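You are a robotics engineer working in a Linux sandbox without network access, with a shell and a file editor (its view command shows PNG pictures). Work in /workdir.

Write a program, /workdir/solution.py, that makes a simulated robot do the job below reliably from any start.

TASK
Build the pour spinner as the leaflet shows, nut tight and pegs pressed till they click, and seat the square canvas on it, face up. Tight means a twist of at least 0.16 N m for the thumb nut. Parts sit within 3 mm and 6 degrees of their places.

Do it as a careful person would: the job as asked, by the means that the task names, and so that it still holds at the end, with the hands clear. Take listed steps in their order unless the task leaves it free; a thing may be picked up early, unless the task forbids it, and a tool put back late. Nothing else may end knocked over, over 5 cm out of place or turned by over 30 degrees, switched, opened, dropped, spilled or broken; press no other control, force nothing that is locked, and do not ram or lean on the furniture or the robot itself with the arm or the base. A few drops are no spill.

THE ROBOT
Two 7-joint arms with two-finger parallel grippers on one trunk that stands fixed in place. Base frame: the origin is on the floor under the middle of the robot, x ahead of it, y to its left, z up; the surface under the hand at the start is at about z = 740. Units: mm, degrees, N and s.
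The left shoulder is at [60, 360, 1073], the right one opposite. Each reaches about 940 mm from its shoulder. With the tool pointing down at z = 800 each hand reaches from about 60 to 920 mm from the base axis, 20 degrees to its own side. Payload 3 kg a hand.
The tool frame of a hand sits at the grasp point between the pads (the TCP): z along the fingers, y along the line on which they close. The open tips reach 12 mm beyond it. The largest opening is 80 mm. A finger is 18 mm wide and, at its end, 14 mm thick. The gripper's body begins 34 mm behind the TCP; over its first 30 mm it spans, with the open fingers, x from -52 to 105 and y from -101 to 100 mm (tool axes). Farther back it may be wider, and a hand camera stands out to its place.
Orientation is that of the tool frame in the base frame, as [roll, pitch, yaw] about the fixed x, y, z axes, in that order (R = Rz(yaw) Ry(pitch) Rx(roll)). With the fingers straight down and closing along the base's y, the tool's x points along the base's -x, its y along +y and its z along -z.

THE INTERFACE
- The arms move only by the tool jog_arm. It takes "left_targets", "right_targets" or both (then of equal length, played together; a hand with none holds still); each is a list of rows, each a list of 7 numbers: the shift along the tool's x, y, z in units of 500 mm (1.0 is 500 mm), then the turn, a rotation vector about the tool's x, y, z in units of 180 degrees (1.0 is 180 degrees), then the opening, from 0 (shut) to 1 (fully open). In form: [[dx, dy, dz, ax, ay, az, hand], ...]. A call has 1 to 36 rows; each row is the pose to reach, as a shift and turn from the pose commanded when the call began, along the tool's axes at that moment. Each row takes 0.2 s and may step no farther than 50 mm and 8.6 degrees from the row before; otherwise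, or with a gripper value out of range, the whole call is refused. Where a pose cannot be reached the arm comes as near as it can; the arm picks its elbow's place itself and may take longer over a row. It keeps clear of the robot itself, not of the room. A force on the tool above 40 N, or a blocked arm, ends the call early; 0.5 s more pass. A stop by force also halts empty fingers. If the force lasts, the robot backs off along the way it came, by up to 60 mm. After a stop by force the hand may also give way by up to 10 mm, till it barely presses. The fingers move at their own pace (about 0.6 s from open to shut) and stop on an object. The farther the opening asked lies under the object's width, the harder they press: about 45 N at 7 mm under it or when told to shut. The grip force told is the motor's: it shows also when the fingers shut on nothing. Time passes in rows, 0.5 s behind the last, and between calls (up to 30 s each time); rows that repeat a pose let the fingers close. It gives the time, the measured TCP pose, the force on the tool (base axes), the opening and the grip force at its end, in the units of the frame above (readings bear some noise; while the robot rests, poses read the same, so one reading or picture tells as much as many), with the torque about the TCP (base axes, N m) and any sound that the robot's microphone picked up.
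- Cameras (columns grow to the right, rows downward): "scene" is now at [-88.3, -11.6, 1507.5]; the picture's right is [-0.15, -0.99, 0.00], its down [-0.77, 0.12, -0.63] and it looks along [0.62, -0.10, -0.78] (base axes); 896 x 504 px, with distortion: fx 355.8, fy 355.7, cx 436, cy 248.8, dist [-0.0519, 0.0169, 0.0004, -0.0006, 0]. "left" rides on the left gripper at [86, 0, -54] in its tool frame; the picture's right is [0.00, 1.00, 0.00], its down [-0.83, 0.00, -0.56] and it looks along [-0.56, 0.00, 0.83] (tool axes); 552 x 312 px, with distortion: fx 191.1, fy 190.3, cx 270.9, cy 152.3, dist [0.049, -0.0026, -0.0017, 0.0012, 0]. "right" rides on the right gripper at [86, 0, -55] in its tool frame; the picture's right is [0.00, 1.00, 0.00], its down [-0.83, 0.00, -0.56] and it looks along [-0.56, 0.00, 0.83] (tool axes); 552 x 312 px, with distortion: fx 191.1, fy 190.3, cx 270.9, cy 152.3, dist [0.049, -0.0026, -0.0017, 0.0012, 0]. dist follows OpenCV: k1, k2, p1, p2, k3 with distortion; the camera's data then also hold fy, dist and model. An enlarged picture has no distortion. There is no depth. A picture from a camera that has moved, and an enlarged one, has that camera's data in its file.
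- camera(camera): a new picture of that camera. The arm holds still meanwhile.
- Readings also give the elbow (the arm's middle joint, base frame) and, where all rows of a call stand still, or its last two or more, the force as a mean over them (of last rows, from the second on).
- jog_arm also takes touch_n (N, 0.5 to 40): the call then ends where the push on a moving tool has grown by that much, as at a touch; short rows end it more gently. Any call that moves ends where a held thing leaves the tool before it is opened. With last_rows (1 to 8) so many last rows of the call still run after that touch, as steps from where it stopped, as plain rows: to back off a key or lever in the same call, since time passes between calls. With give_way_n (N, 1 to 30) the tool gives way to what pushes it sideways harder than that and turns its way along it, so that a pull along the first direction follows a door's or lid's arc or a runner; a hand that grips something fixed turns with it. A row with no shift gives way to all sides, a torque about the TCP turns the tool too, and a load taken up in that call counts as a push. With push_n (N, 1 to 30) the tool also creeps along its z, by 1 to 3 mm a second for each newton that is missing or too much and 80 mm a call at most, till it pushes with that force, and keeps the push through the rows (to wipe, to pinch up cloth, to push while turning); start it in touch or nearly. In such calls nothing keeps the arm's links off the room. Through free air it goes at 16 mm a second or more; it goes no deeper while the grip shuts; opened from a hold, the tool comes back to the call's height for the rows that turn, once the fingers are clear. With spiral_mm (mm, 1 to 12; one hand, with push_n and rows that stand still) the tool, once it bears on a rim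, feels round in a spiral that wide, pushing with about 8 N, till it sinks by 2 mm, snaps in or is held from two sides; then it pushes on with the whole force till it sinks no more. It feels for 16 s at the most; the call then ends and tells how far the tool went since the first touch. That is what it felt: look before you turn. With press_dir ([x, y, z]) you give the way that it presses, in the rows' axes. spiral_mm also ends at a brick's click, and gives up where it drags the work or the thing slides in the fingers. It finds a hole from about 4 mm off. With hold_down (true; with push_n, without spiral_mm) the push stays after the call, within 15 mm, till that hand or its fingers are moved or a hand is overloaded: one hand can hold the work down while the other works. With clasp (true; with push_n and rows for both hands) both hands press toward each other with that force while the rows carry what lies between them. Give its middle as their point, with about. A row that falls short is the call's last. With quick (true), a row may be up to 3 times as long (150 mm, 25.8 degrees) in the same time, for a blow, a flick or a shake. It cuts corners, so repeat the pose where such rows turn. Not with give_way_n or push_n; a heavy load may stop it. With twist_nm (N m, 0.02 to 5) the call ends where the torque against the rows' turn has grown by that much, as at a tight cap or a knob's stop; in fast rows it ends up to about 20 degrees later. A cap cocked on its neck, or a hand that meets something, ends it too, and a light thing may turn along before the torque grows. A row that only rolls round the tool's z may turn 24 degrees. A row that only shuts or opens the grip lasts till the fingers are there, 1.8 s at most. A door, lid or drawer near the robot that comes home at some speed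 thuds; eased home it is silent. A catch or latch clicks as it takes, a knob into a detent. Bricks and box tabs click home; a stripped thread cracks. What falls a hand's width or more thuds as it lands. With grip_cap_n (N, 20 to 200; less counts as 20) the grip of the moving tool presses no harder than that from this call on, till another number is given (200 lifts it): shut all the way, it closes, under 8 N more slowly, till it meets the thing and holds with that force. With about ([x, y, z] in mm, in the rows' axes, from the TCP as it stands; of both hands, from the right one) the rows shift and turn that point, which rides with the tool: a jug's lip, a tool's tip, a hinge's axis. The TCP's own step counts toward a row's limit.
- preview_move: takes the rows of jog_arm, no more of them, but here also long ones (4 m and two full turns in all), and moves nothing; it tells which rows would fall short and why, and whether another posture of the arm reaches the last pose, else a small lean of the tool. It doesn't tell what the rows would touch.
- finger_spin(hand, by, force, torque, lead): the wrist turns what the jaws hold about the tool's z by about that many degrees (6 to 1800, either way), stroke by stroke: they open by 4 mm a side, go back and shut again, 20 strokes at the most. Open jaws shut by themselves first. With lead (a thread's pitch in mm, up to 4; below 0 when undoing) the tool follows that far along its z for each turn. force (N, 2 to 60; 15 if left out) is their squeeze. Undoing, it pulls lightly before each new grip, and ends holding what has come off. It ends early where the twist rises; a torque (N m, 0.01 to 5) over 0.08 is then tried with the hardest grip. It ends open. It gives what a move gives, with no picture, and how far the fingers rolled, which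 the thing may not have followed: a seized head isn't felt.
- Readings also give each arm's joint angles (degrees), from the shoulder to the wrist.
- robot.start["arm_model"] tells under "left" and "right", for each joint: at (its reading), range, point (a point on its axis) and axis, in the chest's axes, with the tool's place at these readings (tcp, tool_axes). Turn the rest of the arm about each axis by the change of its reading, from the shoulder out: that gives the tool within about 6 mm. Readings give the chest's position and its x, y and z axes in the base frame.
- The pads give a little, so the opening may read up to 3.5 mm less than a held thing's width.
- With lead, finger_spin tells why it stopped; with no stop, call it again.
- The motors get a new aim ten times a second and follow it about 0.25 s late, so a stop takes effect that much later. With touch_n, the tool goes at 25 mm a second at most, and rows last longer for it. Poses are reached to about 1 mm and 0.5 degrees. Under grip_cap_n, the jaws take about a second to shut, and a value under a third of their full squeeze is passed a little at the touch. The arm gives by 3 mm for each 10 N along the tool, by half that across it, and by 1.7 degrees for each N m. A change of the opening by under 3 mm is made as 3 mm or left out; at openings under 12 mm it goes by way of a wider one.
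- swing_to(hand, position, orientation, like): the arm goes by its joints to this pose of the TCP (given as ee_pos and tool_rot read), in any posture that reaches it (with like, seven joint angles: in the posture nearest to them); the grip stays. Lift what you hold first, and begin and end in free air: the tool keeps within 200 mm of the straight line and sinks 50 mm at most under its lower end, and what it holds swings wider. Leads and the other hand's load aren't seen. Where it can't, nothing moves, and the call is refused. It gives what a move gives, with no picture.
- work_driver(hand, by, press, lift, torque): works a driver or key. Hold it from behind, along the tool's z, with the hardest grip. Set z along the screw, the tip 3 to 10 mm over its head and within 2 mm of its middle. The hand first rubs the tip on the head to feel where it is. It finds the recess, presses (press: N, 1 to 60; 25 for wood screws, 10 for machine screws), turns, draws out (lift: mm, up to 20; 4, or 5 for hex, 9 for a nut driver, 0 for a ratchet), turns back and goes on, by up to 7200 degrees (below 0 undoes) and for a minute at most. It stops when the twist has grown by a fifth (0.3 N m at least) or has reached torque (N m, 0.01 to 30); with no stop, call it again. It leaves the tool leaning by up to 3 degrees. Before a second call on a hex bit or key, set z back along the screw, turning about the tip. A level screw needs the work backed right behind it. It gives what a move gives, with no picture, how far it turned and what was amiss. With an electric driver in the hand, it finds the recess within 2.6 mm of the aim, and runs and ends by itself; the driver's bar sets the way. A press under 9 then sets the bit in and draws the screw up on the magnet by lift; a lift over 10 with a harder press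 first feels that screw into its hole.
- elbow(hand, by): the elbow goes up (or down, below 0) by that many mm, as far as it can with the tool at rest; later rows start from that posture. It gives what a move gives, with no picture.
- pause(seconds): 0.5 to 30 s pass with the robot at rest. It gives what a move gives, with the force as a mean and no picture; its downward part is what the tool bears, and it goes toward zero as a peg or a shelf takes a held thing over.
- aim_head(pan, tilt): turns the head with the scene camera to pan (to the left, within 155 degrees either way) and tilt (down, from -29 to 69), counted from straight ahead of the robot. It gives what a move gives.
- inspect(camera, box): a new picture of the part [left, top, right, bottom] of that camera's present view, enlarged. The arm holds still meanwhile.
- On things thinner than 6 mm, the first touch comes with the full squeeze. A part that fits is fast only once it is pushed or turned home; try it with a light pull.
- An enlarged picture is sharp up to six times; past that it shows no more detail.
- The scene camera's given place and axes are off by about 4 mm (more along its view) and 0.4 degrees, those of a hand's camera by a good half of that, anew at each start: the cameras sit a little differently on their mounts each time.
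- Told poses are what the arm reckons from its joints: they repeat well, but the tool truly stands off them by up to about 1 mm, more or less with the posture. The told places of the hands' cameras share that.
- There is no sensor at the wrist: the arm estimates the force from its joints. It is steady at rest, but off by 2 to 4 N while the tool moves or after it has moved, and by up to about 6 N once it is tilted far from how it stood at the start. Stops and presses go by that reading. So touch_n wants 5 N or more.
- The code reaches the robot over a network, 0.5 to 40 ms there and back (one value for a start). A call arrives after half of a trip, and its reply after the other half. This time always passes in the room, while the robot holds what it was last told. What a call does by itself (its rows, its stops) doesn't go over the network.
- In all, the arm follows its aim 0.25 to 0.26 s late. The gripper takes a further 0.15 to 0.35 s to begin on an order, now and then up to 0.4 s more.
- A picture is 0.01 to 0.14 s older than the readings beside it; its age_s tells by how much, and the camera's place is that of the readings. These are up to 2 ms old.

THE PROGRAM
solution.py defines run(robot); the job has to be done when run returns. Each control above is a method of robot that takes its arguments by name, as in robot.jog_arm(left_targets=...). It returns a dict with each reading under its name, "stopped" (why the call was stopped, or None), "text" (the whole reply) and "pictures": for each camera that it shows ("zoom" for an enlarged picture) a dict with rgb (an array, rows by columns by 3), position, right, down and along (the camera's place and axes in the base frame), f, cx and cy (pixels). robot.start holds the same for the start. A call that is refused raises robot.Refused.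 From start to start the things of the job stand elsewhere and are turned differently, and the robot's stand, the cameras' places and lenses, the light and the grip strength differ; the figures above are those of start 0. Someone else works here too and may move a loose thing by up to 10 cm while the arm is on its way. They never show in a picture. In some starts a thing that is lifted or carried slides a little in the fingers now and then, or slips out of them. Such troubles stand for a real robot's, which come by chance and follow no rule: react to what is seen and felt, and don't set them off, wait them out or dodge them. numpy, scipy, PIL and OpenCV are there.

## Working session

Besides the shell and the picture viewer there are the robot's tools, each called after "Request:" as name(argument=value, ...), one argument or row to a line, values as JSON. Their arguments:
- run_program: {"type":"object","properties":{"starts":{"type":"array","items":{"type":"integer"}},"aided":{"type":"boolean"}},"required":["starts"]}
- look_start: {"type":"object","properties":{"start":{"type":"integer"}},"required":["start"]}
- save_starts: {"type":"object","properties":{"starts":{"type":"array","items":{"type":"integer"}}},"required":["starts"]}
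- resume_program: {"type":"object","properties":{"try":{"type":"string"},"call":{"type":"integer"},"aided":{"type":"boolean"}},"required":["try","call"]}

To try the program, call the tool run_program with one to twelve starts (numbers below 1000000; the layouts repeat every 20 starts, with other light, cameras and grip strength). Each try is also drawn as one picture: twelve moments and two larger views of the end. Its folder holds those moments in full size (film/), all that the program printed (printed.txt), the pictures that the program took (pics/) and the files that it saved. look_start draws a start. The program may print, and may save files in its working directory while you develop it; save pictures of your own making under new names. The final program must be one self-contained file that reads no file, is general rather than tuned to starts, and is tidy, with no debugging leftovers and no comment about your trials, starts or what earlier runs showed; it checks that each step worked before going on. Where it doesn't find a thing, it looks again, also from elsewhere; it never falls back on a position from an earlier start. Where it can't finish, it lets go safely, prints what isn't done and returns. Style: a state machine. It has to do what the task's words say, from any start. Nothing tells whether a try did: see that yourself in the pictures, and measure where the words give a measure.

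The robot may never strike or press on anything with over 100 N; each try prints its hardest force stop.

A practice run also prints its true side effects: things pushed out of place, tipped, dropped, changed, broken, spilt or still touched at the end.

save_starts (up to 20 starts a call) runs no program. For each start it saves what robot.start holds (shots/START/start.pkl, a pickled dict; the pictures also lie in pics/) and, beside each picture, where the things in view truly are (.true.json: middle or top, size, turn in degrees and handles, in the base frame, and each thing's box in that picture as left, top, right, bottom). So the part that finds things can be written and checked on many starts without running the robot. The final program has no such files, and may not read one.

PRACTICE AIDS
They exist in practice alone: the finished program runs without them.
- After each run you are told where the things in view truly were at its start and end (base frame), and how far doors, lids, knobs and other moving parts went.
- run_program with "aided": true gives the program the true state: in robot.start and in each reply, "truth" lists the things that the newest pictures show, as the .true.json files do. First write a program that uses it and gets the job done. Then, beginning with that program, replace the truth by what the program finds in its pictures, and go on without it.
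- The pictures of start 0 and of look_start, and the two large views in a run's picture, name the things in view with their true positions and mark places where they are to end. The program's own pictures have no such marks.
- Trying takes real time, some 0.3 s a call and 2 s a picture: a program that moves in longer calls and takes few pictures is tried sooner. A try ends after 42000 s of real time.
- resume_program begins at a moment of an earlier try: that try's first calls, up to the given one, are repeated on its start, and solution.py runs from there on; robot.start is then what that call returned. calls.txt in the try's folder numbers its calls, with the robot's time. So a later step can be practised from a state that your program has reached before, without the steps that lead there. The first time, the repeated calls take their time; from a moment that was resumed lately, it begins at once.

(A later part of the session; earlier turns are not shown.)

```bash
cd /workdir && cat src/58_plan.py src/65_work.py
```

```text
# ------------------------------------------------------------------ choosing grasps

# A way to take a part. Release is where to set it down again, or None if it can be fitted as it is held.
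Plan = namedtuple("Plan", "cost arm grasp width release")
Stroke = namedtuple("Stroke", "cost arm start end")

HOVER, PAD_MIDDLE, FINGERTIP, JAW_PLAY, SHALLOW_GRASP = 55.0, 3.0, 12.0, 11.0, 5.5
CAMERA_DOWN, CAMERA_UP = -32, 47
PITCHES = [(0, pitch, 0) for pitch in (0, -12, 12, -24, 24, CAMERA_DOWN, 38, CAMERA_UP)]
ROLLS = [(roll, 0, 0) for roll in (-14, 14, -24, 24)]
GRIP_HEIGHTS = {"ring": 6.0, "nut": 7.0, "hub": 12.0, "peg": 11.0, "blue arm": 8.0, "orange arm": 8.0}
SELF_RIGHTING, ARM_ROLL = 21.0, 58.0
DETOUR_COST, HELPER_COST = 10.0, 3.0


def holds(part):
    """Where the pads can close on a part: a cost, the point and the hand's yaw."""
    pose, point = part.pose, part.pose(UP * GRIP_HEIGHTS[part.kind])
    if part.kind in ARMS:
        return [(cost, point + side * offset * pose.R[:, 0], bearing(side * pose.R[:, 0]))
                for side in (1, -1) for offset, cost in ((40, 0), (52, 1), (66, 3), (-40, 3), (-60, 5))]
    if 45 < pose.tilt < 155:
        ways = ((0, point, 0), (0, point, 180), (4, part.middle, 90), (4, part.middle, 270))
        return [(cost + abs(skew) / 8, place, bearing(pose.R[:, 2]) + spin + skew)
                for cost, place, spin in ways for skew in ((0, -22, 22) if part.stray else (0,))]
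    return [(0, point, pose.yaw + spin) for spin in range(0, 360, 90 if part.kind == "hub" else 15)]


def clear_of_bench(tool, opening, z):
    return tool.raised(max(0.0, z + 1.8 - tool(hand_cloud(opening))[:, 2].min()))


def twist_cost(arm, start, goal):
    yaw = arm.chain.attitude(goal)[0]
    return max(0.0, abs(yaw - arm.chain.easy_yaw(goal.p)) - 90) / 30 + abs(yaw - arm.chain.attitude(start)[0]) / 120


def reach_cost(arm, joints, tool, terrain):
    """What it costs to come down to a pose from a posture, and the posture that the arm then has."""
    postures = arm.chain.follow(joints, tool.raised(HOVER), tool)
    if postures is None:
        return math.inf, None
    _, points, axes = arm.chain.forward(postures[-1])
    wrist = points[5] + np.outer((-70, 0, 70), axes[5])
    slack = min(map(arm.chain.slack, postures[len(postures) // 3:]))
    if slack < 3 or max(terrain.lift(wrist - 62 * UP, 22), terrain.lift(wrist - 35 * UP, 56)) > 0:
        return math.inf, None
    return max(0.0, 20 - slack) / 4, postures[-1]


def cheapest(options, finish):
    """The best of options, each led by a cost to which finish(option) may only add."""
    best = None
    for option in sorted(options, key=lambda option: option[0]):
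        if option[0] >= (math.inf if best is None else best[0] - 0.3):
            break
        finished = finish(option)
        if finished[0] < (math.inf if best is None else best[0]):
            best = finished
    return best


class Planner:
    """Chooses how to take or push one part, and where to set it down if it cannot be fitted straight away."""

    def __init__(self, bench, part, fitter, also=()):
        self.bench, self.part, self.fitter = bench, part, fitter
        self.terrain = bench.terrain(part, also)

    @cached_property
    def spots(self):
        return self.bench.free_spots(self.terrain, self.fitter.chain.shoulder)

    def righting(self, grip):
        """The lean of the hand that stands a held part up, or lays an upturned one on its side, or None.

        It comes with the angle that is left for the part to fall through.
        """
        def tilt(lean):
            return (Pose(R=fingers_down(0) @ turn(lean)) @ grip).tilt

        if self.part.kind in ARMS and self.part.pose.tilt > 60:
            return min((tilt(lean), lean) for lean in ((-ARM_ROLL, 0, 0), (ARM_ROLL, 0, 0)))
        for goal in (0, 90) if self.part.pose.tilt > 120 else (0,):
            off, pitch = min((abs(tilt((0, pitch, 0)) - goal), pitch) for pitch in range(CAMERA_DOWN, CAMERA_UP + 1))
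            if off < SELF_RIGHTING:
                return off, (0, pitch, 0)
        return None

    def release(self, arm, joints, grasp, grip, width):
        """The cost of the best pose for setting the held part down, and that pose."""
        righting, options = self.righting(grip), []
        held = Pose(R=fingers_down(0) @ turn(righting[1])) if righting else grasp
        body = np.vstack([hand_cloud(width + 2 * JAW_PLAY), grip(self.part.shape.cloud)])
        for spin in range(0, 360, 20):
            tool = held.turned(turn(UP * spin))
            part = tool @ grip
            foot = vec(*part(self.part.shape.middle)[:2], part(self.part.shape.corners)[:, 2].min() - 0.3)
            tool = clear_of_bench(tool.shifted(-foot), width, 0)
            for rank, spot in enumerate(self.spots):
                pose = tool.shifted(spot)
                cost = 0.4 * rank + self.terrain.crowding(pose(body)) + twist_cost(arm, grasp, pose)
                if part.tilt > 45:
                    off = wrap(bearing(part.R[:, 2]) - bearing(self.fitter.chain.shoulder - spot))
                    cost += max(0.0, abs(off) - 40) / 10
                options.append((cost, pose))
        best = cheapest(options, lambda option: (option[0] + reach_cost(arm, joints, option[1], self.terrain)[0],
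                                                 option[1]))
        return best or (math.inf, None)

    def grasps(self):
        """The poses in which the hand has room to take the part: a cost, the pose, its lean and the width."""
        corners = self.part.corners
        floor = max(self.bench.z, corners[:, 2].min()) if self.part.stray else self.bench.z
        for (cost, point, yaw), lean in product(holds(self.part), PITCHES + ROLLS * self.part.stray):
            R, width = fingers_down(yaw) @ turn(lean), round(np.ptp(corners @ heading(yaw + 90)))
            deep = clear_of_bench(Pose(point - PAD_MIDDLE * R[:, 2], R), width + JAW_PLAY, floor)
            crowding, rise = min((self.terrain.crowding(deep.raised(rise)(hand_cloud(width + JAW_PLAY))) + rise, rise)
                                 for rise in (0, SHALLOW_GRASP))
            if crowding < math.inf and deep.p[2] + rise < corners[:, 2].max() + 8:
                yield cost + crowding + abs(lean[0]) / 4, deep.raised(rise), norm(lean), width

    def plan(self, arms, shift=False):
        """The best plan, or None. With shift, the part is set down elsewhere in any case."""
        options, tilt = [], self.part.pose.tilt
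        for (cost, grasp, lean, width), arm in product(self.grasps(), arms):
            cost += twist_cost(arm, arm.aim, grasp) + HELPER_COST * (arm is not self.fitter)
            direct = tilt < 4 and lean == 0 and arm is self.fitter and not shift
            righting = tilt > 45 and self.righting(grasp.inv() @ self.part.pose)
            if righting:
                cost += max(0.0, righting[0] - 11) / 6
            elif not direct:
                cost += DETOUR_COST + lean / 20
            options.append((cost, arm, grasp, width, direct))
        return cheapest(options, self.finish)

    def finish(self, option):
        cost, arm, grasp, width, direct = option
        strain, joints = reach_cost(arm, arm.joints, grasp, self.terrain)
        if direct or joints is None:
            return Plan(cost + strain, arm, grasp, width, None)
        further, release = self.release(arm, joints, grasp, grasp.inv() @ self.part.pose, width)
        return Plan(cost + strain + max(0.0, further - 2), arm, grasp, width, release)

    def pushes(self, way, length):
        """The poses from which the shut fingers have room to push the part along a way, each with a cost."""
        middle, corners, hand = self.part.middle, self.part.corners, hand_cloud(0)
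        top, across = corners[:, 2].max(), np.cross(UP, way)
        for yaw, lean in product(range(0, 360, 30), PITCHES + ROLLS):
            R = fingers_down(bearing(way) + yaw) @ turn(lean)
            start = clear_of_bench(Pose(middle - FINGERTIP / 2 * R[:, 2], R), 0, corners[:, 2].min() + 1)
            points = start(hand)
            in_lane = np.abs((points - middle) @ across) < np.ptp(corners @ across) / 2 + 2
            front = (points[in_lane & (points[:, 2] < top + 1)] @ way).max(initial=middle @ way)
            start = start.shifted(way * ((corners @ way).min() - front - 4))
            rise = max(0.0, *(self.terrain.lift(start.shifted(way * along)(hand), 2) + 1.5
                              for along in np.linspace(0, length + 4, 4)))
            if start(UP * FINGERTIP)[2] + rise < top - 4:
                yield rise / 3 + norm(lean) / 20 + abs(wrap(yaw, 90)) / 20, start.raised(rise)

    def stroke(self, arms, ways, length):
        """The best push, along one of the ways, that brings the part toward open bench; or None."""
        ground, room, options = self.bench.ground(self.part), self.bench.room(self.terrain), []
        for way in ways:
            if all(ground.lift(self.part.corners + way * along, 0) < 5 for along in np.linspace(12, length, 4)):
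                cramped = (80 - min(80, room[tuple(cells_of(np.array([self.part.middle + way * length]))[0])])) / 5
                options += [Stroke(cramped + cost + twist_cost(arm, arm.aim, start), arm, start,
                                   start.shifted(way * (length + 4)))
                            for (cost, start), arm in product(self.pushes(way, length), arms)]
        return cheapest(options, lambda stroke: stroke._replace(cost=stroke.cost + sum(
            reach_cost(stroke.arm, stroke.arm.joints, pose, self.terrain)[0] for pose in (stroke.start, stroke.end))))


# The canvas is pinched at its -x edge, with one finger under it. Hold is the hand's pose in the canvas's frame.
# The hand goes from beside that edge to where its lower finger is under it, and on to where it pinches.
Scoop = namedtuple("Scoop", "cost arm canvas hold beside under pinch", defaults=[None] * 3)


def edge_hold(along, flip):
    axes = np.array([[0.0, 0, 1], [1, 0, 0], [0, 1, 0]]) @ turn(UP * flip)
    return Pose((11 - CANVAS_HALF, along, CANVAS_THICKNESS / 2), axes)


def edges_of(canvas, arm):
    """The canvas's frame for each of its edges, with a cost. The handiest edge is on the arm's own side."""
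    frames = [canvas @ level((0, 0, 0), spin) for spin in range(0, 360, 90)]
    return [(abs(wrap(frame.yaw + 80 * np.sign(arm.chain.shoulder[1]))) / 15, frame) for frame in frames]


def plan_scoop(options, support, terrain):
    """The best of several ways to take the canvas off the points support, or to lay it on them.

    The hand is too deep to lie level with the canvas. So it dips as far as it has to,
    and the pinched canvas is tipped up about the far end of its support.
    """
    def finish(scoop):
        def dipped(pose, about, opening, sideways):
            hands = (pose.turned(turn(angle * canvas.R[:, 1]), canvas(about)) for angle in np.arange(3, 45, 0.5))
            return next((hand for hand in hands if all(
                terrain.lift(hand.shifted(by)(hand_cloud(opening)), 2) < -2.5 for by in (0, sideways))), None)

        arm, canvas, gap = scoop.arm, scoop.canvas, 4.0
        flat, back = canvas @ scoop.hold, -32 * canvas.R[:, 0]
        pivot = min(CANVAS_HALF, canvas.inv()(support)[:, 0].max())
        under = dipped(flat.shifted(canvas.R[:, 2] * ((WIDE_OPEN - CANVAS_THICKNESS) / 2 - gap)),
                       (5 - CANVAS_HALF, 0, -gap), WIDE_OPEN, back)
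        pinch = under and dipped(flat, (pivot, 0, 0), CANVAS_THICKNESS, 0)
        if pinch is None:
            return scoop._replace(cost=math.inf)
        strain = max(reach_cost(arm, arm.joints, pose, terrain)[0] for pose in (under.shifted(back), pinch))
        return scoop._replace(cost=scoop.cost + strain, beside=under.shifted(back), under=under, pinch=pinch)

    best = cheapest(options, finish)
    if best is None:
        raise Trouble("there is no room for the hand at the canvas")
    return best


# ------------------------------------------------------------------ moving about and measuring

STEPS = ("ring", "hub", "blue arm", "orange arm", "nut", "peg", "peg", "peg", "peg", "canvas")
FASTENERS = ("nut", "peg")

# The hand's yaw for fitting each part, which lays the cross out as the leaflet shows it.
FITTING_YAWS = {"ring": 45, "hub": 45, "blue arm": -45, "orange arm": 45, "nut": 135}


def convincing(kind, fit):
    return fit.score > (0.7 if kind in ("hub", "canvas") else 0.75)


def overhead(point):
    """The hand's pose for a picture of something large from above."""
    return Pose(point + (-25, 0, 130), fingers_down(0) @ turn((0, 15, 0)))


class Worker:
    """The robot at its bench. The right arm fits the parts, the left one fetches what the right cannot take.

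    Only one arm works at a time. Part is the thing being worked on, grip its pose in the
    tool frame and seat the pose in which it belongs.
    """

    def __init__(self, robot):
        self.robot = robot
        self.head, self.fitter, self.helper = Head(robot), Arm(robot, "right"), Arm(robot, "left")
        self.arms, self.arm = (self.fitter, self.helper), self.fitter
        self.bench = self.part = self.grip = self.seat = None
        self.step = 0
        self.empty_places = []

    def travel(self, goal, opening=None):
        """Takes the working arm to a pose, over all that stands on the bench."""
        arm = self.arm
        arm.opening = arm.opening if opening is None else min(opening, WIDE_OPEN)
        body = hand_cloud(round(max(arm.width, arm.opening)))
        if arm.held_width:
            body = np.vstack([body, self.grip(self.part.shape.cloud)])
        terrain = self.bench.terrain(self.part if arm.held_width else None)
        path = arm.chain.sweep(arm.aim, goal, 22 if arm.held_width else 36)
        needed = vec(*(pose.p[2] + max(0.0, terrain.lift(pose(body), 22) + 14) for pose in path))
        needed = np.max([needed, np.append(needed[1:], 0), np.append(0, needed[:-1])], axis=0)
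        heights = np.minimum(np.maximum.accumulate(needed), np.maximum.accumulate(needed[::-1])[::-1])
        arm.move(*map(Pose.at_height, path, heights), goal, step=28 if arm.held_width else 45)
        arm.settle()

    def park(self):
        self.travel(self.arm.parking)
        self.arm.straighten()

    def use(self, arm):
        if arm is not self.arm:
            self.park()
            self.arm = arm

    def withdraw(self, height=HOVER):
        self.arm.move(self.arm.aim.raised(height), step=20)

    def ease_up(self, height):
        """Lifts a part that may be caught on something. Tells whether it came free."""
        return self.arm.feel(self.arm.aim.raised(height), step=2.5, force=9) < 3

    def swing(self, degrees):
        """Leads the cross round with the hand."""
        axis, start = self.bench.base.pose.p, self.arm.aim
        angles = np.linspace(0, degrees, 2 + int(abs(degrees) / 1.5))
        self.arm.follow([start.turned(turn(UP * angle), axis) for angle in angles[1:]], 4)
        self.bench.spin(degrees)

    def turn_cross(self, degrees):
        """Sets the fingers astride an arm of the cross and turns it."""
        self.use(self.fitter)
        arm, axis = self.arm, self.bench.base.pose.p
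        easy = arm.chain.easy_yaw(axis) - degrees / 2
        yaw = easy + wrap(self.bench.cross[0].pose.yaw - easy, 180)
        astride = Pose(axis + UP * SEATS["nut"] - 55 * heading(yaw), fingers_down(yaw))
        self.travel(astride.raised(35), WIDTHS["blue arm"] + JAW_PLAY)
        if arm.feel(astride, step=4) > 3:
            raise Trouble("the fingers met something at the cross")
        arm.jog([arm.aim] * 4, WIDTHS["blue arm"] + np.linspace(JAW_PLAY, 2.5, 4))
        self.swing(degrees)
        arm.settle()
        self.withdraw()

    def drift(self):
        """How far the fitted parts have turned from where the leaflet shows them."""
        return next((wrap(thing.pose.yaw - FITTING_YAWS[kind], period) for kind, period in (("blue arm", 180), ("hub", 90))
                     for thing in self.bench.fitted if thing.kind == kind), 0)

    def free_seats(self, kind):
        """Where a part of a kind can go, turned as the hand is to hold it."""
        axis, drift = self.bench.base.pose.p + UP * SEATS[kind], self.drift()
        if kind == "canvas":
            return [level(axis, 90 + wrap(drift, 90))]
        if kind != "peg":
            return [level(axis, FITTING_YAWS[kind] + (kind != "nut") * drift)]
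        studs = [level(axis + STUD_REACH * heading(yaw + drift), wrap(yaw + drift - 90, 180) + 90)
                 for yaw in (45, 135, 225, 315)]
        return [stud for stud in studs if all(norm(stud.p - thing.pose.p) > 20 for thing in self.bench.fitted)]

    def holding_at(self, height):
        """The hand's pose that holds the part square over its seat, with its underside at a height over the bench."""
        tool = self.seat.at_height(self.bench.z + height) @ self.grip.inv()
        spin = wrap(self.seat.yaw - hand_yaw(tool))
        if self.part.kind in ("hub", *ARMS):
            spin = 90 * round(spin / 90)
        return tool.turned(turn(UP * spin), self.seat.p)

    def height_held(self):
        return (self.arm.pose @ self.grip).p[2] - self.bench.z

    def lower_to(self, height):
        """Lowers the held part till its underside is at a height or it meets something."""
        self.arm.feel(self.arm.aim.raised(height - self.height_held()), step=2.5)
        self.part.pose = self.arm.pose @ self.grip

    # -------------------------------------------------------------- looking

    def look_at(self, points, margin):
        """An enlarged picture by the working hand, which knows what the fitted parts hide."""
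        view = self.arm.look_at(points, margin)
        view.cover.add(shape_of(self.bench.fitted), Pose(), edges=False)
        return view

    def look_round(self, point, radius):
        """Enlarged pictures of a place from all the sides that the nearer hand can get to."""
        self.use(min(self.arms, key=lambda arm: norm(arm.chain.shoulder - point) + 200 * (arm is self.helper)))
        arm, terrain, views = self.arm, self.bench.terrain(), []
        for yaw in arm.chain.easy_yaw(point) + vec(-135, -65, 0, 65, 135):
            pose = Pose(point + UP * (60 + radius) - 0.7 * radius * heading(yaw), fingers_down(yaw))
            pose = pose.raised(max(0.0, terrain.lift(pose(hand_cloud(WIDE_OPEN)), 22) + 14))
            if reach_cost(arm, arm.joints, pose, terrain)[1] is not None:
                self.travel(pose, WIDE_OPEN)
                views.append(self.look_at(point + radius * vec(*product((-0.7, 0.7), repeat=3)), 35))
        return views

    def vantages(self, base):
        """High places from which the hands overlook the bench."""
        places = ((self.helper, -120, 330, 0), (self.helper, 40, 260, -60), (self.fitter, -60, -250, 0),
                  (self.fitter, -20, 0, 20))
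        for arm, ahead, left, yaw in places:
            out = (base + (ahead, left, 0) - arm.chain.shoulder) * (1, 1, 0)
            place = arm.chain.shoulder + unit(out) * min(norm(out), 680)
            yield arm, Pose(place, fingers_down(yaw) @ turn((0, 20, 0))).at_height(base[2] + 320)

    def overlook(self, base):
        """From parking: wide pictures by both hands. The fitter stays over the base."""
        views = []
        for arm, pose in self.vantages(base):
            if arm is not self.arm:
                self.arm.move(self.arm.parking)
                self.arm = arm
            arm.opening = WIDE_OPEN / 2
            arm.move(pose)
            arm.settle()
            if not arm.calibrated:
                arm.calibrate()
            views.append(arm.look_wide())
        return views

    def work_area(self):
        corners = [self.bench.base.pose.p + (ahead, left, 0) for ahead in (-380, 200) for left in (-430, 380)]
        return self.head.look_at(np.array(corners), 0)

    def worth_a_look(self, place):
        return all(norm((place - empty)[:2]) > 15 for empty in self.empty_places)

    def take_stock(self, views):
        """Lists the parts on the bare bench anew; later pictures make up for what the first does not show."""
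        bench, loose = self.bench, self.bench.stock("canvas")
        for kind, count in Counter(STEPS[self.step:-1]).items():
            found, lookalikes = [], bench.lookalikes(kind)
            for view in views:
                def wanted(place, eye=view.pose.p):
                    return (place[0] < bench.base.pose.p[0] + 200 and self.worth_a_look(place)
                            and not lookalikes.hides(place[None], eye)[0])

                for fit in find_parts(view, kind, bench.z, wanted) if len(found) < count else []:
                    thing = Thing(kind, fit.pose)
                    if all(norm(thing.middle - other.middle) > 18 for other in found):
                        found.append(thing)
            loose += found[:count]
        bench.loose = loose

    def locate(self, part, view):
        """The exact pose of a part that should lie on the bare bench under the hand, or None."""
        seen = find_parts(view, part.kind, self.bench.z, lambda place: norm(place - part.middle) < 25)
        guesses = [fit.pose for fit in seen] + around(part.pose, 6)
        fit = refine_any(part.shape, guesses, [view], ON_SUPPORT, reach=4)
        return fit.pose if fit.score > 0.66 and colour_share(view, part.kind, fit.pose) > 0.75 else None

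    def measure_base(self):
        base, views = self.bench.base, []
        pose = base.pose
        for yaw in (0, 90):
            self.travel(Pose(pose.p + UP * 130, fingers_down(yaw)))
            views.append(self.look_at(pose(base.shape.corners), 10))
            pose = refine(base.shape, pose, views, ROUND_ON_SUPPORT, reach=6).pose
            views.append(self.look_at(pose([UP * 60, UP * SPINDLE_TOP]), 12))
        fit = refine(base.shape, pose, views, UNTURNED)
        if fit.score < 0.5:
            raise Trouble("the base does not show clearly")
        return fit.pose.p

    def measure_cross(self, views):
        """Follows the fitted parts round, as far as they have turned on the spindle.

        Their edges tell the turn but for quarter turns, which their colours decide.
        """
        fitted, axis = self.bench.fitted, self.bench.base.pose
        rotor = shape_of(fitted, axis)

        def likeness(yaw):
            return sum(np.sum(2 * colour_hits(view, thing.kind, thing.pose.turned(turn(UP * yaw), axis.p)) - 1)
                       for view, thing in product(views, fitted) if thing.kind not in GREY_KINDS) - abs(wrap(yaw)) / 6

        guesses = [level(axis.p, yaw) for yaw in sorted(range(-44, 45, 4), key=abs)]
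        fit = refine_any(rotor, guesses, views, ON_PIN, enough=0.6, reach=4)
        yaw = max((fit.pose.yaw + quarter for quarter in (0, 90, -90, 180)), key=likeness)
        fit = refine(rotor, level(fit.pose.p, yaw), views, ON_PIN)
        if fit.score < 0.45:
            raise Trouble("the spinner does not show clearly")
        self.bench.spin(fit.pose.yaw)

    def look_at_cross(self):
        view = self.arm.look_at(shape_of(self.bench.fitted).corners, 25)
        if self.arm.held_width:
            view.cover.add(self.part.shape, self.arm.pose @ self.grip, edges=False)
        self.measure_cross([view])

    def measure_spinner(self):
        """With an empty hand: sees whether the base has been shifted, and how the cross is turned."""
        self.use(self.fitter)
        bench, base = self.bench, self.bench.base
        self.travel(overhead(base.pose.p + UP * 50), WIDE_OPEN)
        guesses = around(base.pose, 8) + [find_flat(self.arm.look_wide(), "base", bench.z).pose]
        fit = refine_any(base.shape, guesses, [self.arm.look_at(base.corners, 40)], ROUND_ON_SUPPORT, reach=6)
        shifted = norm(fit.pose.p - base.pose.p) > 2.5
        if shifted:
            bench.move_base(fit.pose.p)
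        if len(bench.fitted) > 1:
            self.look_at_cross()
        if shifted:
            bench.move_base(self.measure_base())

    def measure_grip(self, view):
        """Sees how the part sits in the fingers now, for it may have slid. Tells whether it shows clearly."""
        tool, shape = self.arm.pose, self.part.shape
        fit = refine(shape, tool @ self.grip, [view], (5, 0.5, 0.05, 0.05, 0.05, 0.3), tool.R)
        if fit.score < 0.85:
            guesses = [tool @ Pose((along, 0, down), turn((0, pitch, 0))) @ self.grip
                       for along, down, pitch in product((-6, 0, 6), (0, 2.5, 5), (-12, 0, 12))]
            slid = refine_any(shape, guesses, [view], (9, 0.5, 9, 0.3, 15, 0.3), axes=tool.R)
            fit = slid if slid.score > fit.score + 0.08 else fit
        self.grip = tool.inv() @ fit.pose
        view.cover.add(shape, fit.pose, edges=False)
        return convincing(self.part.kind, fit)

    def measure_pin(self, view):
        """Moves the seat onto the spindle or stud as it shows beside the held part. Tells whether it does."""
        carriers = self.bench.cross if self.part.kind == "peg" else [self.bench.base]
        carrier = min(carriers, key=lambda thing: abs(thing.pose.inv()(self.seat.p)[1]))
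        view.cover.add(shape_of(thing for thing in self.bench.fitted if thing is not carrier), Pose(), edges=False)
        fit = refine(carrier.shape, carrier.pose, [view], (2, 2, 0.02, 0.02, 0.02, 0.02), reach=2)
        if fit.score > 0.6:
            self.seat = fit.pose @ carrier.pose.inv() @ self.seat
        return fit.score > 0.6

    def measure_canvas(self, freedom):
        canvas = self.part
        self.travel(overhead(canvas.middle), WIDE_OPEN)
        view = self.arm.look_at(canvas.corners, 20)
        fit = refine_any(canvas.shape, around(canvas.pose, 10), [view], freedom, enough=0.8, reach=8)
        if not convincing("canvas", fit):
            raise Trouble("the canvas is not where it was")
        canvas.pose = fit.pose
```

```bash
cd /workdir && cat dev/build.py dev/hooks.py dev/hooks2.py dev/base.py dev/sm.py dev/pp.py dev/pm.py dev/ed.py dev/x1.py dev/tr.sh dev/sl.py
```

```text
"""build.py [final | RUN CALL [STATE]] [+extra.py]"""
import sys, glob, pickle, base64
args=[a for a in sys.argv[1:] if not a.startswith('+')]; extra=[a[1:] for a in sys.argv[1:] if a.startswith('+')]
src=''.join(open(f).read() for f in sorted(glob.glob('/workdir/src/*.py')))
if args!=['final']:
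    src+=open('/workdir/dev/hooks.py').read()+open('/workdir/dev/hooks2.py').read()
    if args:
        cks=[]
        with open(glob.glob(f'/workdir/runs/{args[0]}*/ck.pkl')[0],'rb') as f:
            while True:
                try: cks.append(pickle.load(f))
                except EOFError: break
        n,name,blob=[c for c in cks if c[0]==int(args[1]) and (len(args)<3 or c[1]==args[2])][0]
        src+=f'\n_RESUME = ({n}, {name!r}, {base64.b64encode(blob)!r})\n'; print('resume at',n,name,len(blob))
    for e in extra: src+=open(e).read()
compile(src,'solution.py','exec'); open('/workdir/solution.py','w').write(src)

# ---- dev hooks
import pickle, time, traceback
np.set_printoptions(precision=2, suppress=True, linewidth=170)
_LOG = []
def log(*a):
    with open('dev.txt', 'a') as f: print(f'[{_N[0]}]', *a, file=f)
_N = [0]
def fmt(P): return 'None' if P is None else f'{P.p.round(2)} rv{turn_of(P.R).round(1)}'
class Proxy:
    def __init__(s, robot):
        s._r = robot; s.start = robot.start; s.Refused = robot.Refused
        s._f = open('calls.pkl', 'wb'); pickle.dump(('start', {}, dict(robot.start)), s._f)
    def __getattr__(s, name):
        def call(**kw):
            _N[0] += 1
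            try: r = getattr(s._r, name)(**kw)
            except s.Refused as e:
                pickle.dump((name, kw, str(e)), s._f); log('REFUSED', name, e); raise
            pickle.dump((name, kw, dict(r)), s._f); s._f.flush()
            extra = [l for l in r['text'].split('\n') if not l.startswith(('left_', 'right_', 'chest', 'head pan', 't: '))]
            side = 'left' if 'left_targets' in kw or kw.get('hand') == 'left' else 'right'
            with open('trace.txt', 'a') as f:
                print(_N[0], r.get('t'), name, side[0], {k: (len(v) if 'targets' in k else v) for k, v in kw.items()}, *(r.get(side + '_' + k, '') for k in ('ee_pos', 'tool_rot', 'ft_force', 'width', 'finger_force', 'joint angles')), ' | '.join(extra)[:400] if name not in ('inspect', 'camera') else '', file=f)
            return r
        return call

def _wrap_states():
    for st in State:
        if st is State.DONE: continue
        def make(name, f):
            def g(self):
                import copy
                r = self.robot; objs = [self, self.head, self.fitter, self.helper]
                for o in objs: o.robot = None
                try: pickle.dump((name, self), open(f'ck_{_N[0]:03d}_{name}.pkl', 'wb')) if False else _save(name, self)
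                finally:
                    for o in objs: o.robot = r
                t = time.process_time()
                log('==', name, self.part.kind if self.part else '', fmt(self.part.pose) if self.part and name in ('approach', 'grasp') else '')
                try: return f(self)
                except (Trouble, r.Refused) as e:
                    log('TROUBLE', e); _LOG.append(e)
                    if len(_LOG) < _SHOW: print(f'[{_N[0]}] {name} {self.part.kind if self.part else ""}: {str(e)[:70]}')
                    if len(_LOG) > _ABORT: self.moves = 999
                    raise
                finally:
                    if time.process_time() - t > 8: log('cpu', round(time.process_time() - t, 1))
            return g
        setattr(Builder, st.name.lower(), make(st.name.lower(), getattr(Builder, st.name.lower())))
def _flat(o, memo):
    if isinstance(o, Shape): return ('@shape', next(k for k, v in SHAPES.items() if v is o))
    if isinstance(o, tuple) and hasattr(o, '_fields'): return ('@nt', type(o).__name__, [_flat(x, memo) for x in o])
    if isinstance(o, Exception): return str(o)
    if isinstance(o, (list, tuple)): return ('@seq', isinstance(o, tuple), [_flat(x, memo) for x in o])
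    if isinstance(o, (Builder, Eye, Bench, Thing, Pose, Chain)):
        if id(o) in memo: return ('@ref', id(o))
        memo[id(o)] = o
        return ('@obj', type(o).__name__, id(o), {k: ({**v, 'rgb': np.zeros(np.shape(v['rgb']), np.uint8)} if k == 'lens' else _flat(v, memo)) for k, v in vars(o).items()})
    return o
def _unflat(o, memo):
    if not (isinstance(o, tuple) and o and isinstance(o[0], str) and o[0][:1] == '@'): return o
    if o[0] == '@shape': return SHAPES[o[1]]
    if o[0] == '@nt': return globals()[o[1]](*[_unflat(x, memo) for x in o[2]])
    if o[0] == '@seq': return (tuple if o[1] else list)(_unflat(x, memo) for x in o[2])
    if o[0] == '@ref': return memo[o[1]]
    x = memo[o[2]] = object.__new__(globals()[o[1]])
    for k, v in o[3].items(): x.__dict__[k] = _unflat(v, memo)
    return x
def _save(name, b):
    import zlib
    with open('ck.pkl', 'ab') as f: pickle.dump((_N[0], name, zlib.compress(pickle.dumps(_flat(b, {})), 1)), f)
def _wrap_fn(owner, name, show):
    f = getattr(owner, name) if owner else globals()[name]
    def g(*a, **k):
        r = f(*a, **k); s = show(r, *a)
        if s: log('  ', name, s)
        return r
    setattr(owner, name, g) if owner else globals().__setitem__(name, g)
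def _show_refine(r, shape, guess, *a):
    import sys
    fr = sys._getframe(2).f_code.co_name
    if fr in ('find_parts', '<genexpr>', 'refine_any') or sys._getframe(3).f_code.co_name == '<genexpr>': return None
    return f'{fr} {next((k for k, v in SHAPES.items() if v is shape), "")} s={r.score:.2f} at {r.pose.p.round(1)} d={(r.pose.p - guess.p).round(2)} r={turn_of(r.pose.R @ guess.R.T).round(1)}'
_RESUME, _SHOW, _ABORT = None, 7, 20
def _install():
    _wrap_states()
    _wrap_fn(None, 'refine', _show_refine)
    _wrap_fn(None, 'refine_any', lambda r, shape, *a: f'{__import__("sys")._getframe(2).f_code.co_name} {next((k for k, v in SHAPES.items() if v is shape), "")} s={r.score:.2f} {fmt(r.pose)}')
    _wrap_fn(Bulk, 'clumps', lambda r, *a: str([p.round().tolist() for p in r[:6]]))
    _wrap_fn(Planner, 'stroke', lambda r, *a: 'None' if r is None else f'{r.arm.name} cost {r.cost:.1f} {fmt(r.start)} to {r.end.p.round()}')
    _wrap_fn(None, 'find_parts', lambda r, v, kind, *a: kind + ' ' + ' | '.join(f'{f.score:.2f} {f.pose(SHAPES[kind].middle).round()} t{f.pose.tilt:.0f}' for f in r))
    _wrap_fn(Builder, 'choose', lambda r, b, part: 'None' if r is None else f'{r.arm.name} cost {r.cost:.1f} {r.grasp.p.round()} yaw {hand_yaw(r.grasp):.0f} lean {angle_between(r.grasp.R[:, 2], -UP):.0f} ' + ('direct' if r.release is None else f'release {r.release.p.round()}'))
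    _wrap_fn(Builder, 'measure_grip', lambda r, b, *a: f'{r} {fmt(b.grip)}')
    _wrap_fn(Builder, 'lower_to', lambda r, b, *a: f'{b.height_held():.1f} off {((b.arm.pose @ b.grip).p - b.seat.p)[:2] @ b.arm.pose.R[:2, :2]}')
    _wrap_fn(Arm, 'home_in', lambda r, arm, pose, point, tol: f'miss {(arm.pose(point) - pose(point)) @ pose.R}')
    _wrap_fn(None, 'plan_scoop', lambda r, *a: f'{r.arm.name} cost {r.cost:.1f} yaw {r.canvas.yaw:.0f} along {r.hold.p[1]} ' + ' '.join(f'{p.p.round()} dip {90 - angle_between(p.R[:, 2], -UP):.1f}' for p in r[4:]))
def run(robot):
    _install()
    proxy = Proxy(robot)
    if _RESUME is None:
        b, state = Builder(proxy), State.SURVEY
    else:
        import zlib, base64
        n, name, blob = _RESUME; _N[0] = n
        b, state = _unflat(pickle.loads(zlib.decompress(base64.b64decode(blob))), {}), State[name.upper()]
        for k, v in dict(fastened=False, clues=[], empty_places=[]).items(): b.__dict__.setdefault(k, v)
        if 'fixtures' in vars(b.bench):
            b.bench.rest = vars(b.bench).pop('fixtures')[1]; b.bench.leaflet = Thing('leaflet', level(b.bench.base.pose.p + (150, 0, 0)))
            for t in b.bench.fixtures + b.bench.loose + b.bench.fitted: t.stray = False
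        for o in (b, b.head, b.fitter, b.helper): o.robot = proxy
    state = globals().get('_before', lambda b, s: s)(b, state)
    b.run(state)
    print('steps done', b.step, 'cpu', round(time.process_time()))
import glob, pickle, json, sys, time
for _f in sorted(glob.glob('/workdir/src/*.py')): exec(compile(open(_f).read(),_f,'exec'))
np.set_printoptions(precision=2,suppress=True,linewidth=170)
def truth(s):
    seen={}
    for f in glob.glob(f'/workdir/shots/{s%20}/pics/*.true.json'):
        for t in json.load(open(f))['things']: seen[(t['name'],tuple(t['centre']))]=t
    return list(seen.values())
def grid(ims,cols,f='/workdir/pics/m.png'):
    h=max(i.shape[0] for i in ims); w=max(i.shape[1] for i in ims)
    ims=[cv2.copyMakeBorder(np.ascontiguousarray(i if i.ndim==3 else np.dstack([i]*3)).astype(np.uint8),0,h-i.shape[0],0,w-i.shape[1],0) for i in ims]
    while len(ims)%cols: ims.append(ims[0]*0)
    cv2.imwrite(f,np.vstack([np.hstack(ims[i:i+cols]) for i in range(0,len(ims),cols)])[...,::-1])
def calls(run):
    out=[]
    with open(glob.glob(f'/workdir/runs/{run}*/calls.pkl')[0],'rb') as f:
        while True:
            try: out.append(pickle.load(f))
            except EOFError: return out
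def fmt(P): return 'None' if P is None else f'{P.p.round(2)} rv{turn_of(P.R).round(1)}'
class _R: pass
def hand_views(run,mount,side='right',start=None):
    C=calls(run); r=_R(); r.start=start or C[0][2]; A=Arm(r,side); A.mount=Pose(mount,A.mount.R); out={}
    for n,(name,kw,rep) in enumerate(C):
        if isinstance(rep,str) or n==0: continue
        if side+'_ee_pos' in rep: A.read(rep)
        if kw.get('camera')==side:
            v=A.view_of(list(rep['pictures'].values())[0]); v.tool=A.pose; v.w=A.width; out[n]=v
    return out
def draw(v,*items,z=1.5):
    im=cv2.resize(v.rgb,None,fx=z,fy=z,interpolation=cv2.INTER_CUBIC)
    for (sh,P),c in zip(items,[(0,255,0),(255,0,255),(255,255,0),(0,255,255)]*4):
        pts=P(sh.outline(P.inv()(v.pose.p))[0]); pts=pts[~v.cover.hides(pts,v.pose.p,-.8)]
        for u in (v.project(pts)+.5)*z-.5:
            if 0<=u[0]<im.shape[1]-1 and 0<=u[1]<im.shape[0]-1: im[int(round(u[1])),int(round(u[0]))]=c
    return im
def hmap(H,z=1): return cv2.resize(cv2.applyColorMap((np.sqrt(np.clip(H/270,0,1))*255).astype(np.uint8)[::-1,::-1].copy(),cv2.COLORMAP_TURBO)[...,::-1],None,fx=z,fy=z,interpolation=0)
def ck(run,n,state=None):
    import zlib
    src=open('/workdir/dev/hooks2.py').read(); exec(src[src.index('def _unflat'):src.index('def _save')],globals())
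    with open(glob.glob(f'/workdir/runs/{run}*/ck.pkl')[0],'rb') as f:
        while True:
            c=pickle.load(f)
            if c[0]==n and state in (None,c[1]): return _unflat(pickle.loads(zlib.decompress(c[2])),{})
# sm.py RUN : compact state sequence and lowest scores per start
import sys,glob,re
ab=dict(survey='SV',next_step='',search='S',approach='a',grasp='g',set_down='d',offer='o',insert='i',screw_down='s',press_home='p',let_go='',check='c',recover='REC',review='r',examine='X',make_room='ROOM',refasten='FAST',lift_off='^',finish='F')
for d in sorted(glob.glob(f'/workdir/runs/{sys.argv[1]}*')):
    out=[];last=None;low={}
    for l in open(d+'/dev.txt'):
        m=re.match(r'\[(\d+)\] == (\w+) ?([a-z ]*)',l)
        if m:
            k=m[3].strip(); s=ab.get(m[2],m[2].upper()[:4])
            if s and k!=last and m[2] not in('search','recover'): out.append(' '+k[:4]+':'); last=k
            out.append(s+(f'@{m[1]}' if s in('X','REC','ROOM','FAST') else '')+(',' if s=='c' else ''))
        if 'lower_to' in l: out.append('.')
        m=re.search(r'refine(?:_any)? (\w+) ([a-z ]*?) ?s=([\d.]+)',l)
        if m: low[m[1]+' '+m[2]]=min(low.get(m[1]+' '+m[2],1),float(m[3]))
    print(d.split('_')[-1],''.join(out).replace('REC@','!').replace('@','')[:520]); print('    ',{k:v for k,v in low.items() if v<0.72 and not k.startswith(('take_c','seat_c'))}, [l.split()[0]+l.split('heard')[1].strip() for l in open(d+'/trace.txt') if 'heard' in l and 'heard: snap' not in l])
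# pp.py RUN... : peg press table
import sys,glob,re,pickle,numpy as np
for run in sys.argv[1:]:
  for d in sorted(glob.glob(f'/workdir/runs/{run}*')):
    L=open(d+'/dev.txt').read().split('\n'); T={int(l.split()[0]):l for l in open(d+'/trace.txt')}
    out=[]
    for i,l in enumerate(L):
        m=re.match(r'\[(\d+)\] == press_home',l)
        if not m: continue
        n=int(m[1]); e=next((int(re.match(r'\[(\d+)',x)[1]) for x in L[i+1:] if '==' in x),n)
        lo=re.search(r'lower_to ([\d.]+) off \[(.*)\]',L[i-1]); h0=float(lo[1])
        pin=[x for x in L[:i] if 'measure_pin' in x][-1]; ps=re.search(r's=([\d.]+)',pin)[1]
        def g(k):
            a=re.findall(r'\[([-\d., ]+)\]',T[k]); return [np.array(eval(x)) for x in a[:3]]
        z0=g(n)[0][2]; sn=[k for k in range(n,e+1) if 'snap' in T[k]]
        p=g(n)[0]
        if sn: k=sn[0]; out.append(f'{h0:.0f}>S{g(k-1)[2][2]:.0f}/{g(k)[2][2]:.0f}N@{h0+g(k)[0][2]-z0:.1f}')
        else:
            k=max(range(n,e+1),key=lambda k:g(k)[2][2]); out.append(f'{h0:.0f}>x#{n}:{g(k)[2][2]:.0f}N@{h0+g(k)[0][2]-z0:.1f}(pin{ps})')
    print(d.split('/')[-1],' '.join(out))
# pm.py RUN cols camera i j k ... : montage of a run's pictures of one camera (indices in that camera's list)
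exec(open('/workdir/dev/base.py').read())
C=calls(sys.argv[1]); P=[list(r['pictures'].values())[0]['rgb'] for n,kw,r in C[1:] if kw.get('camera') and sys.argv[3] in (kw['camera'],'any')]
print(len(P)); grid([np.asarray(P[int(i)]) for i in sys.argv[4:]],int(sys.argv[2]))
def sub(f,a,b):
    f='/workdir/src/'+f if '/' not in f else f
    s=open(f).read(); assert s.count(a)==1,(f,a,s.count(a)); open(f,'w').write(s.replace(a,b))
def between(f,a,b,new):
    f='/workdir/src/'+f if '/' not in f else f
    s=open(f).read(); i=s.index(a); j=s.index(b,i+1) if b else len(s); open(f,'w').write(s[:i]+new+s[j:])

def _before(b, state):
    a = b.arm; start = a.pose; a.held_width = None
    def nut():
        r = b.robot.camera(camera='right')
        return next((t['yaw'] for t in r['truth'] if 'nut' in t['name']), None)
    def spin(tq):
        for _ in range(5):
            a.heard = ''
            a.command("finger_spin", by=1800, force=15, torque=tq, lead=THREAD_PITCH); a.opening = round(a.width)
            stop = a.stopped; print('spin', tq, stop, a.heard[a.heard.find('fingers rolled'):][:40].replace('\n', ' '), nut())
            a.move(*a.chain.sweep(a.aim, start.at_height(a.aim.p[2])))
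            if stop: break
    def twist(limit, n):
        a.settle(); m0 = a.moment[2]; a.jog([a.aim], [0]); y0 = hand_yaw(a.pose); a.heard = ''
        print('m', m0, a.moment[2], end=': ')
        for k in range(n):
            a.jog([a.aim.turned(turn(-UP * (1 if k < 6 else 3)))] * 2)
            print(f'{wrap(y0 - hand_yaw(a.pose)):.1f}/{a.moment[2]}/{nut() if k % 2 else ""}', end=' ')
            if abs(a.moment[2]) > limit or 'heard' in a.heard: break
        print(a.heard[a.heard.find('heard'):][:20]); a.open(44); a.move(*a.chain.sweep(a.aim, start.at_height(a.aim.p[2]))); print('after', nut())
    spin(0.05); twist(0.1, 20); spin(0.27); twist(1.3, 24)
    return State.DONE
#!/bin/bash
# tr.sh RUN FROM TO [j]  : trace lines (with j: keep joints)
f=$(ls -d /workdir/runs/$1* | head -1)/trace.txt
if [ -z "$4" ]; then J='s/\[[^][]*, [^][]*, [^][]*, [^][]*, [^][]*, [^][]*, [^][]*\]//'; else J=''; fi
awk -v a=$2 -v b=$3 '$1>=a && $1<=b' $f | sed -e "s/'[a-z]*_targets'/n/" -e "$J" -e "s/, 'press_dir': \[[^]]*\]//" -e "s/[a-z]* joints allow a turn about the tool's z of: \[[^]]*\]//" -e 's/the force on the tool changed by as much as was asked.*/TOUCH/' -e "s/'//g" -e 's/, /,/g' -e 's/jog_arm/jog/' -e 's/  */ /g' | cut -c1-${W:-330}
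import sys,glob,re,numpy as np
for run in sys.argv[1:]:
  for d in sorted(glob.glob(f'/workdir/runs/{run}*')):
    L=open(d+'/dev.txt').read().split('\n'); T={int(l.split()[0]):l for l in open(d+'/trace.txt')}
    for i,l in enumerate(L):
        m=re.match(r'\[(\d+)\] TROUBLE the part slipped',l)
        if not m: continue
        n=int(m[1]); g=[x for x in L[:i] if '== grasp' in x or '== take_canvas' in x][-1]; k=int(g[1:g.index(']')])+3
        pos=lambda k:np.array(eval(re.findall(r'\[([-\d., ]+)\]',T[k])[0]))
        kind=re.search(r'== \w+ ([a-z ]+)',g)[1].strip()
        nx=next((x for x in L[i:] if '== grasp' in x),'')
        print(d[-7:],n,kind,'dt',round(float(T[n].split()[1])-float(T[k].split()[1]),1),'from',pos(k).round(),'at',pos(n).round(),re.findall(r'\] ([\d.]+ [\d.]+) \[',T[n]),re.findall(r'row \d+',T[n]),'->',nx[nx.find('[',2):][:60])
```

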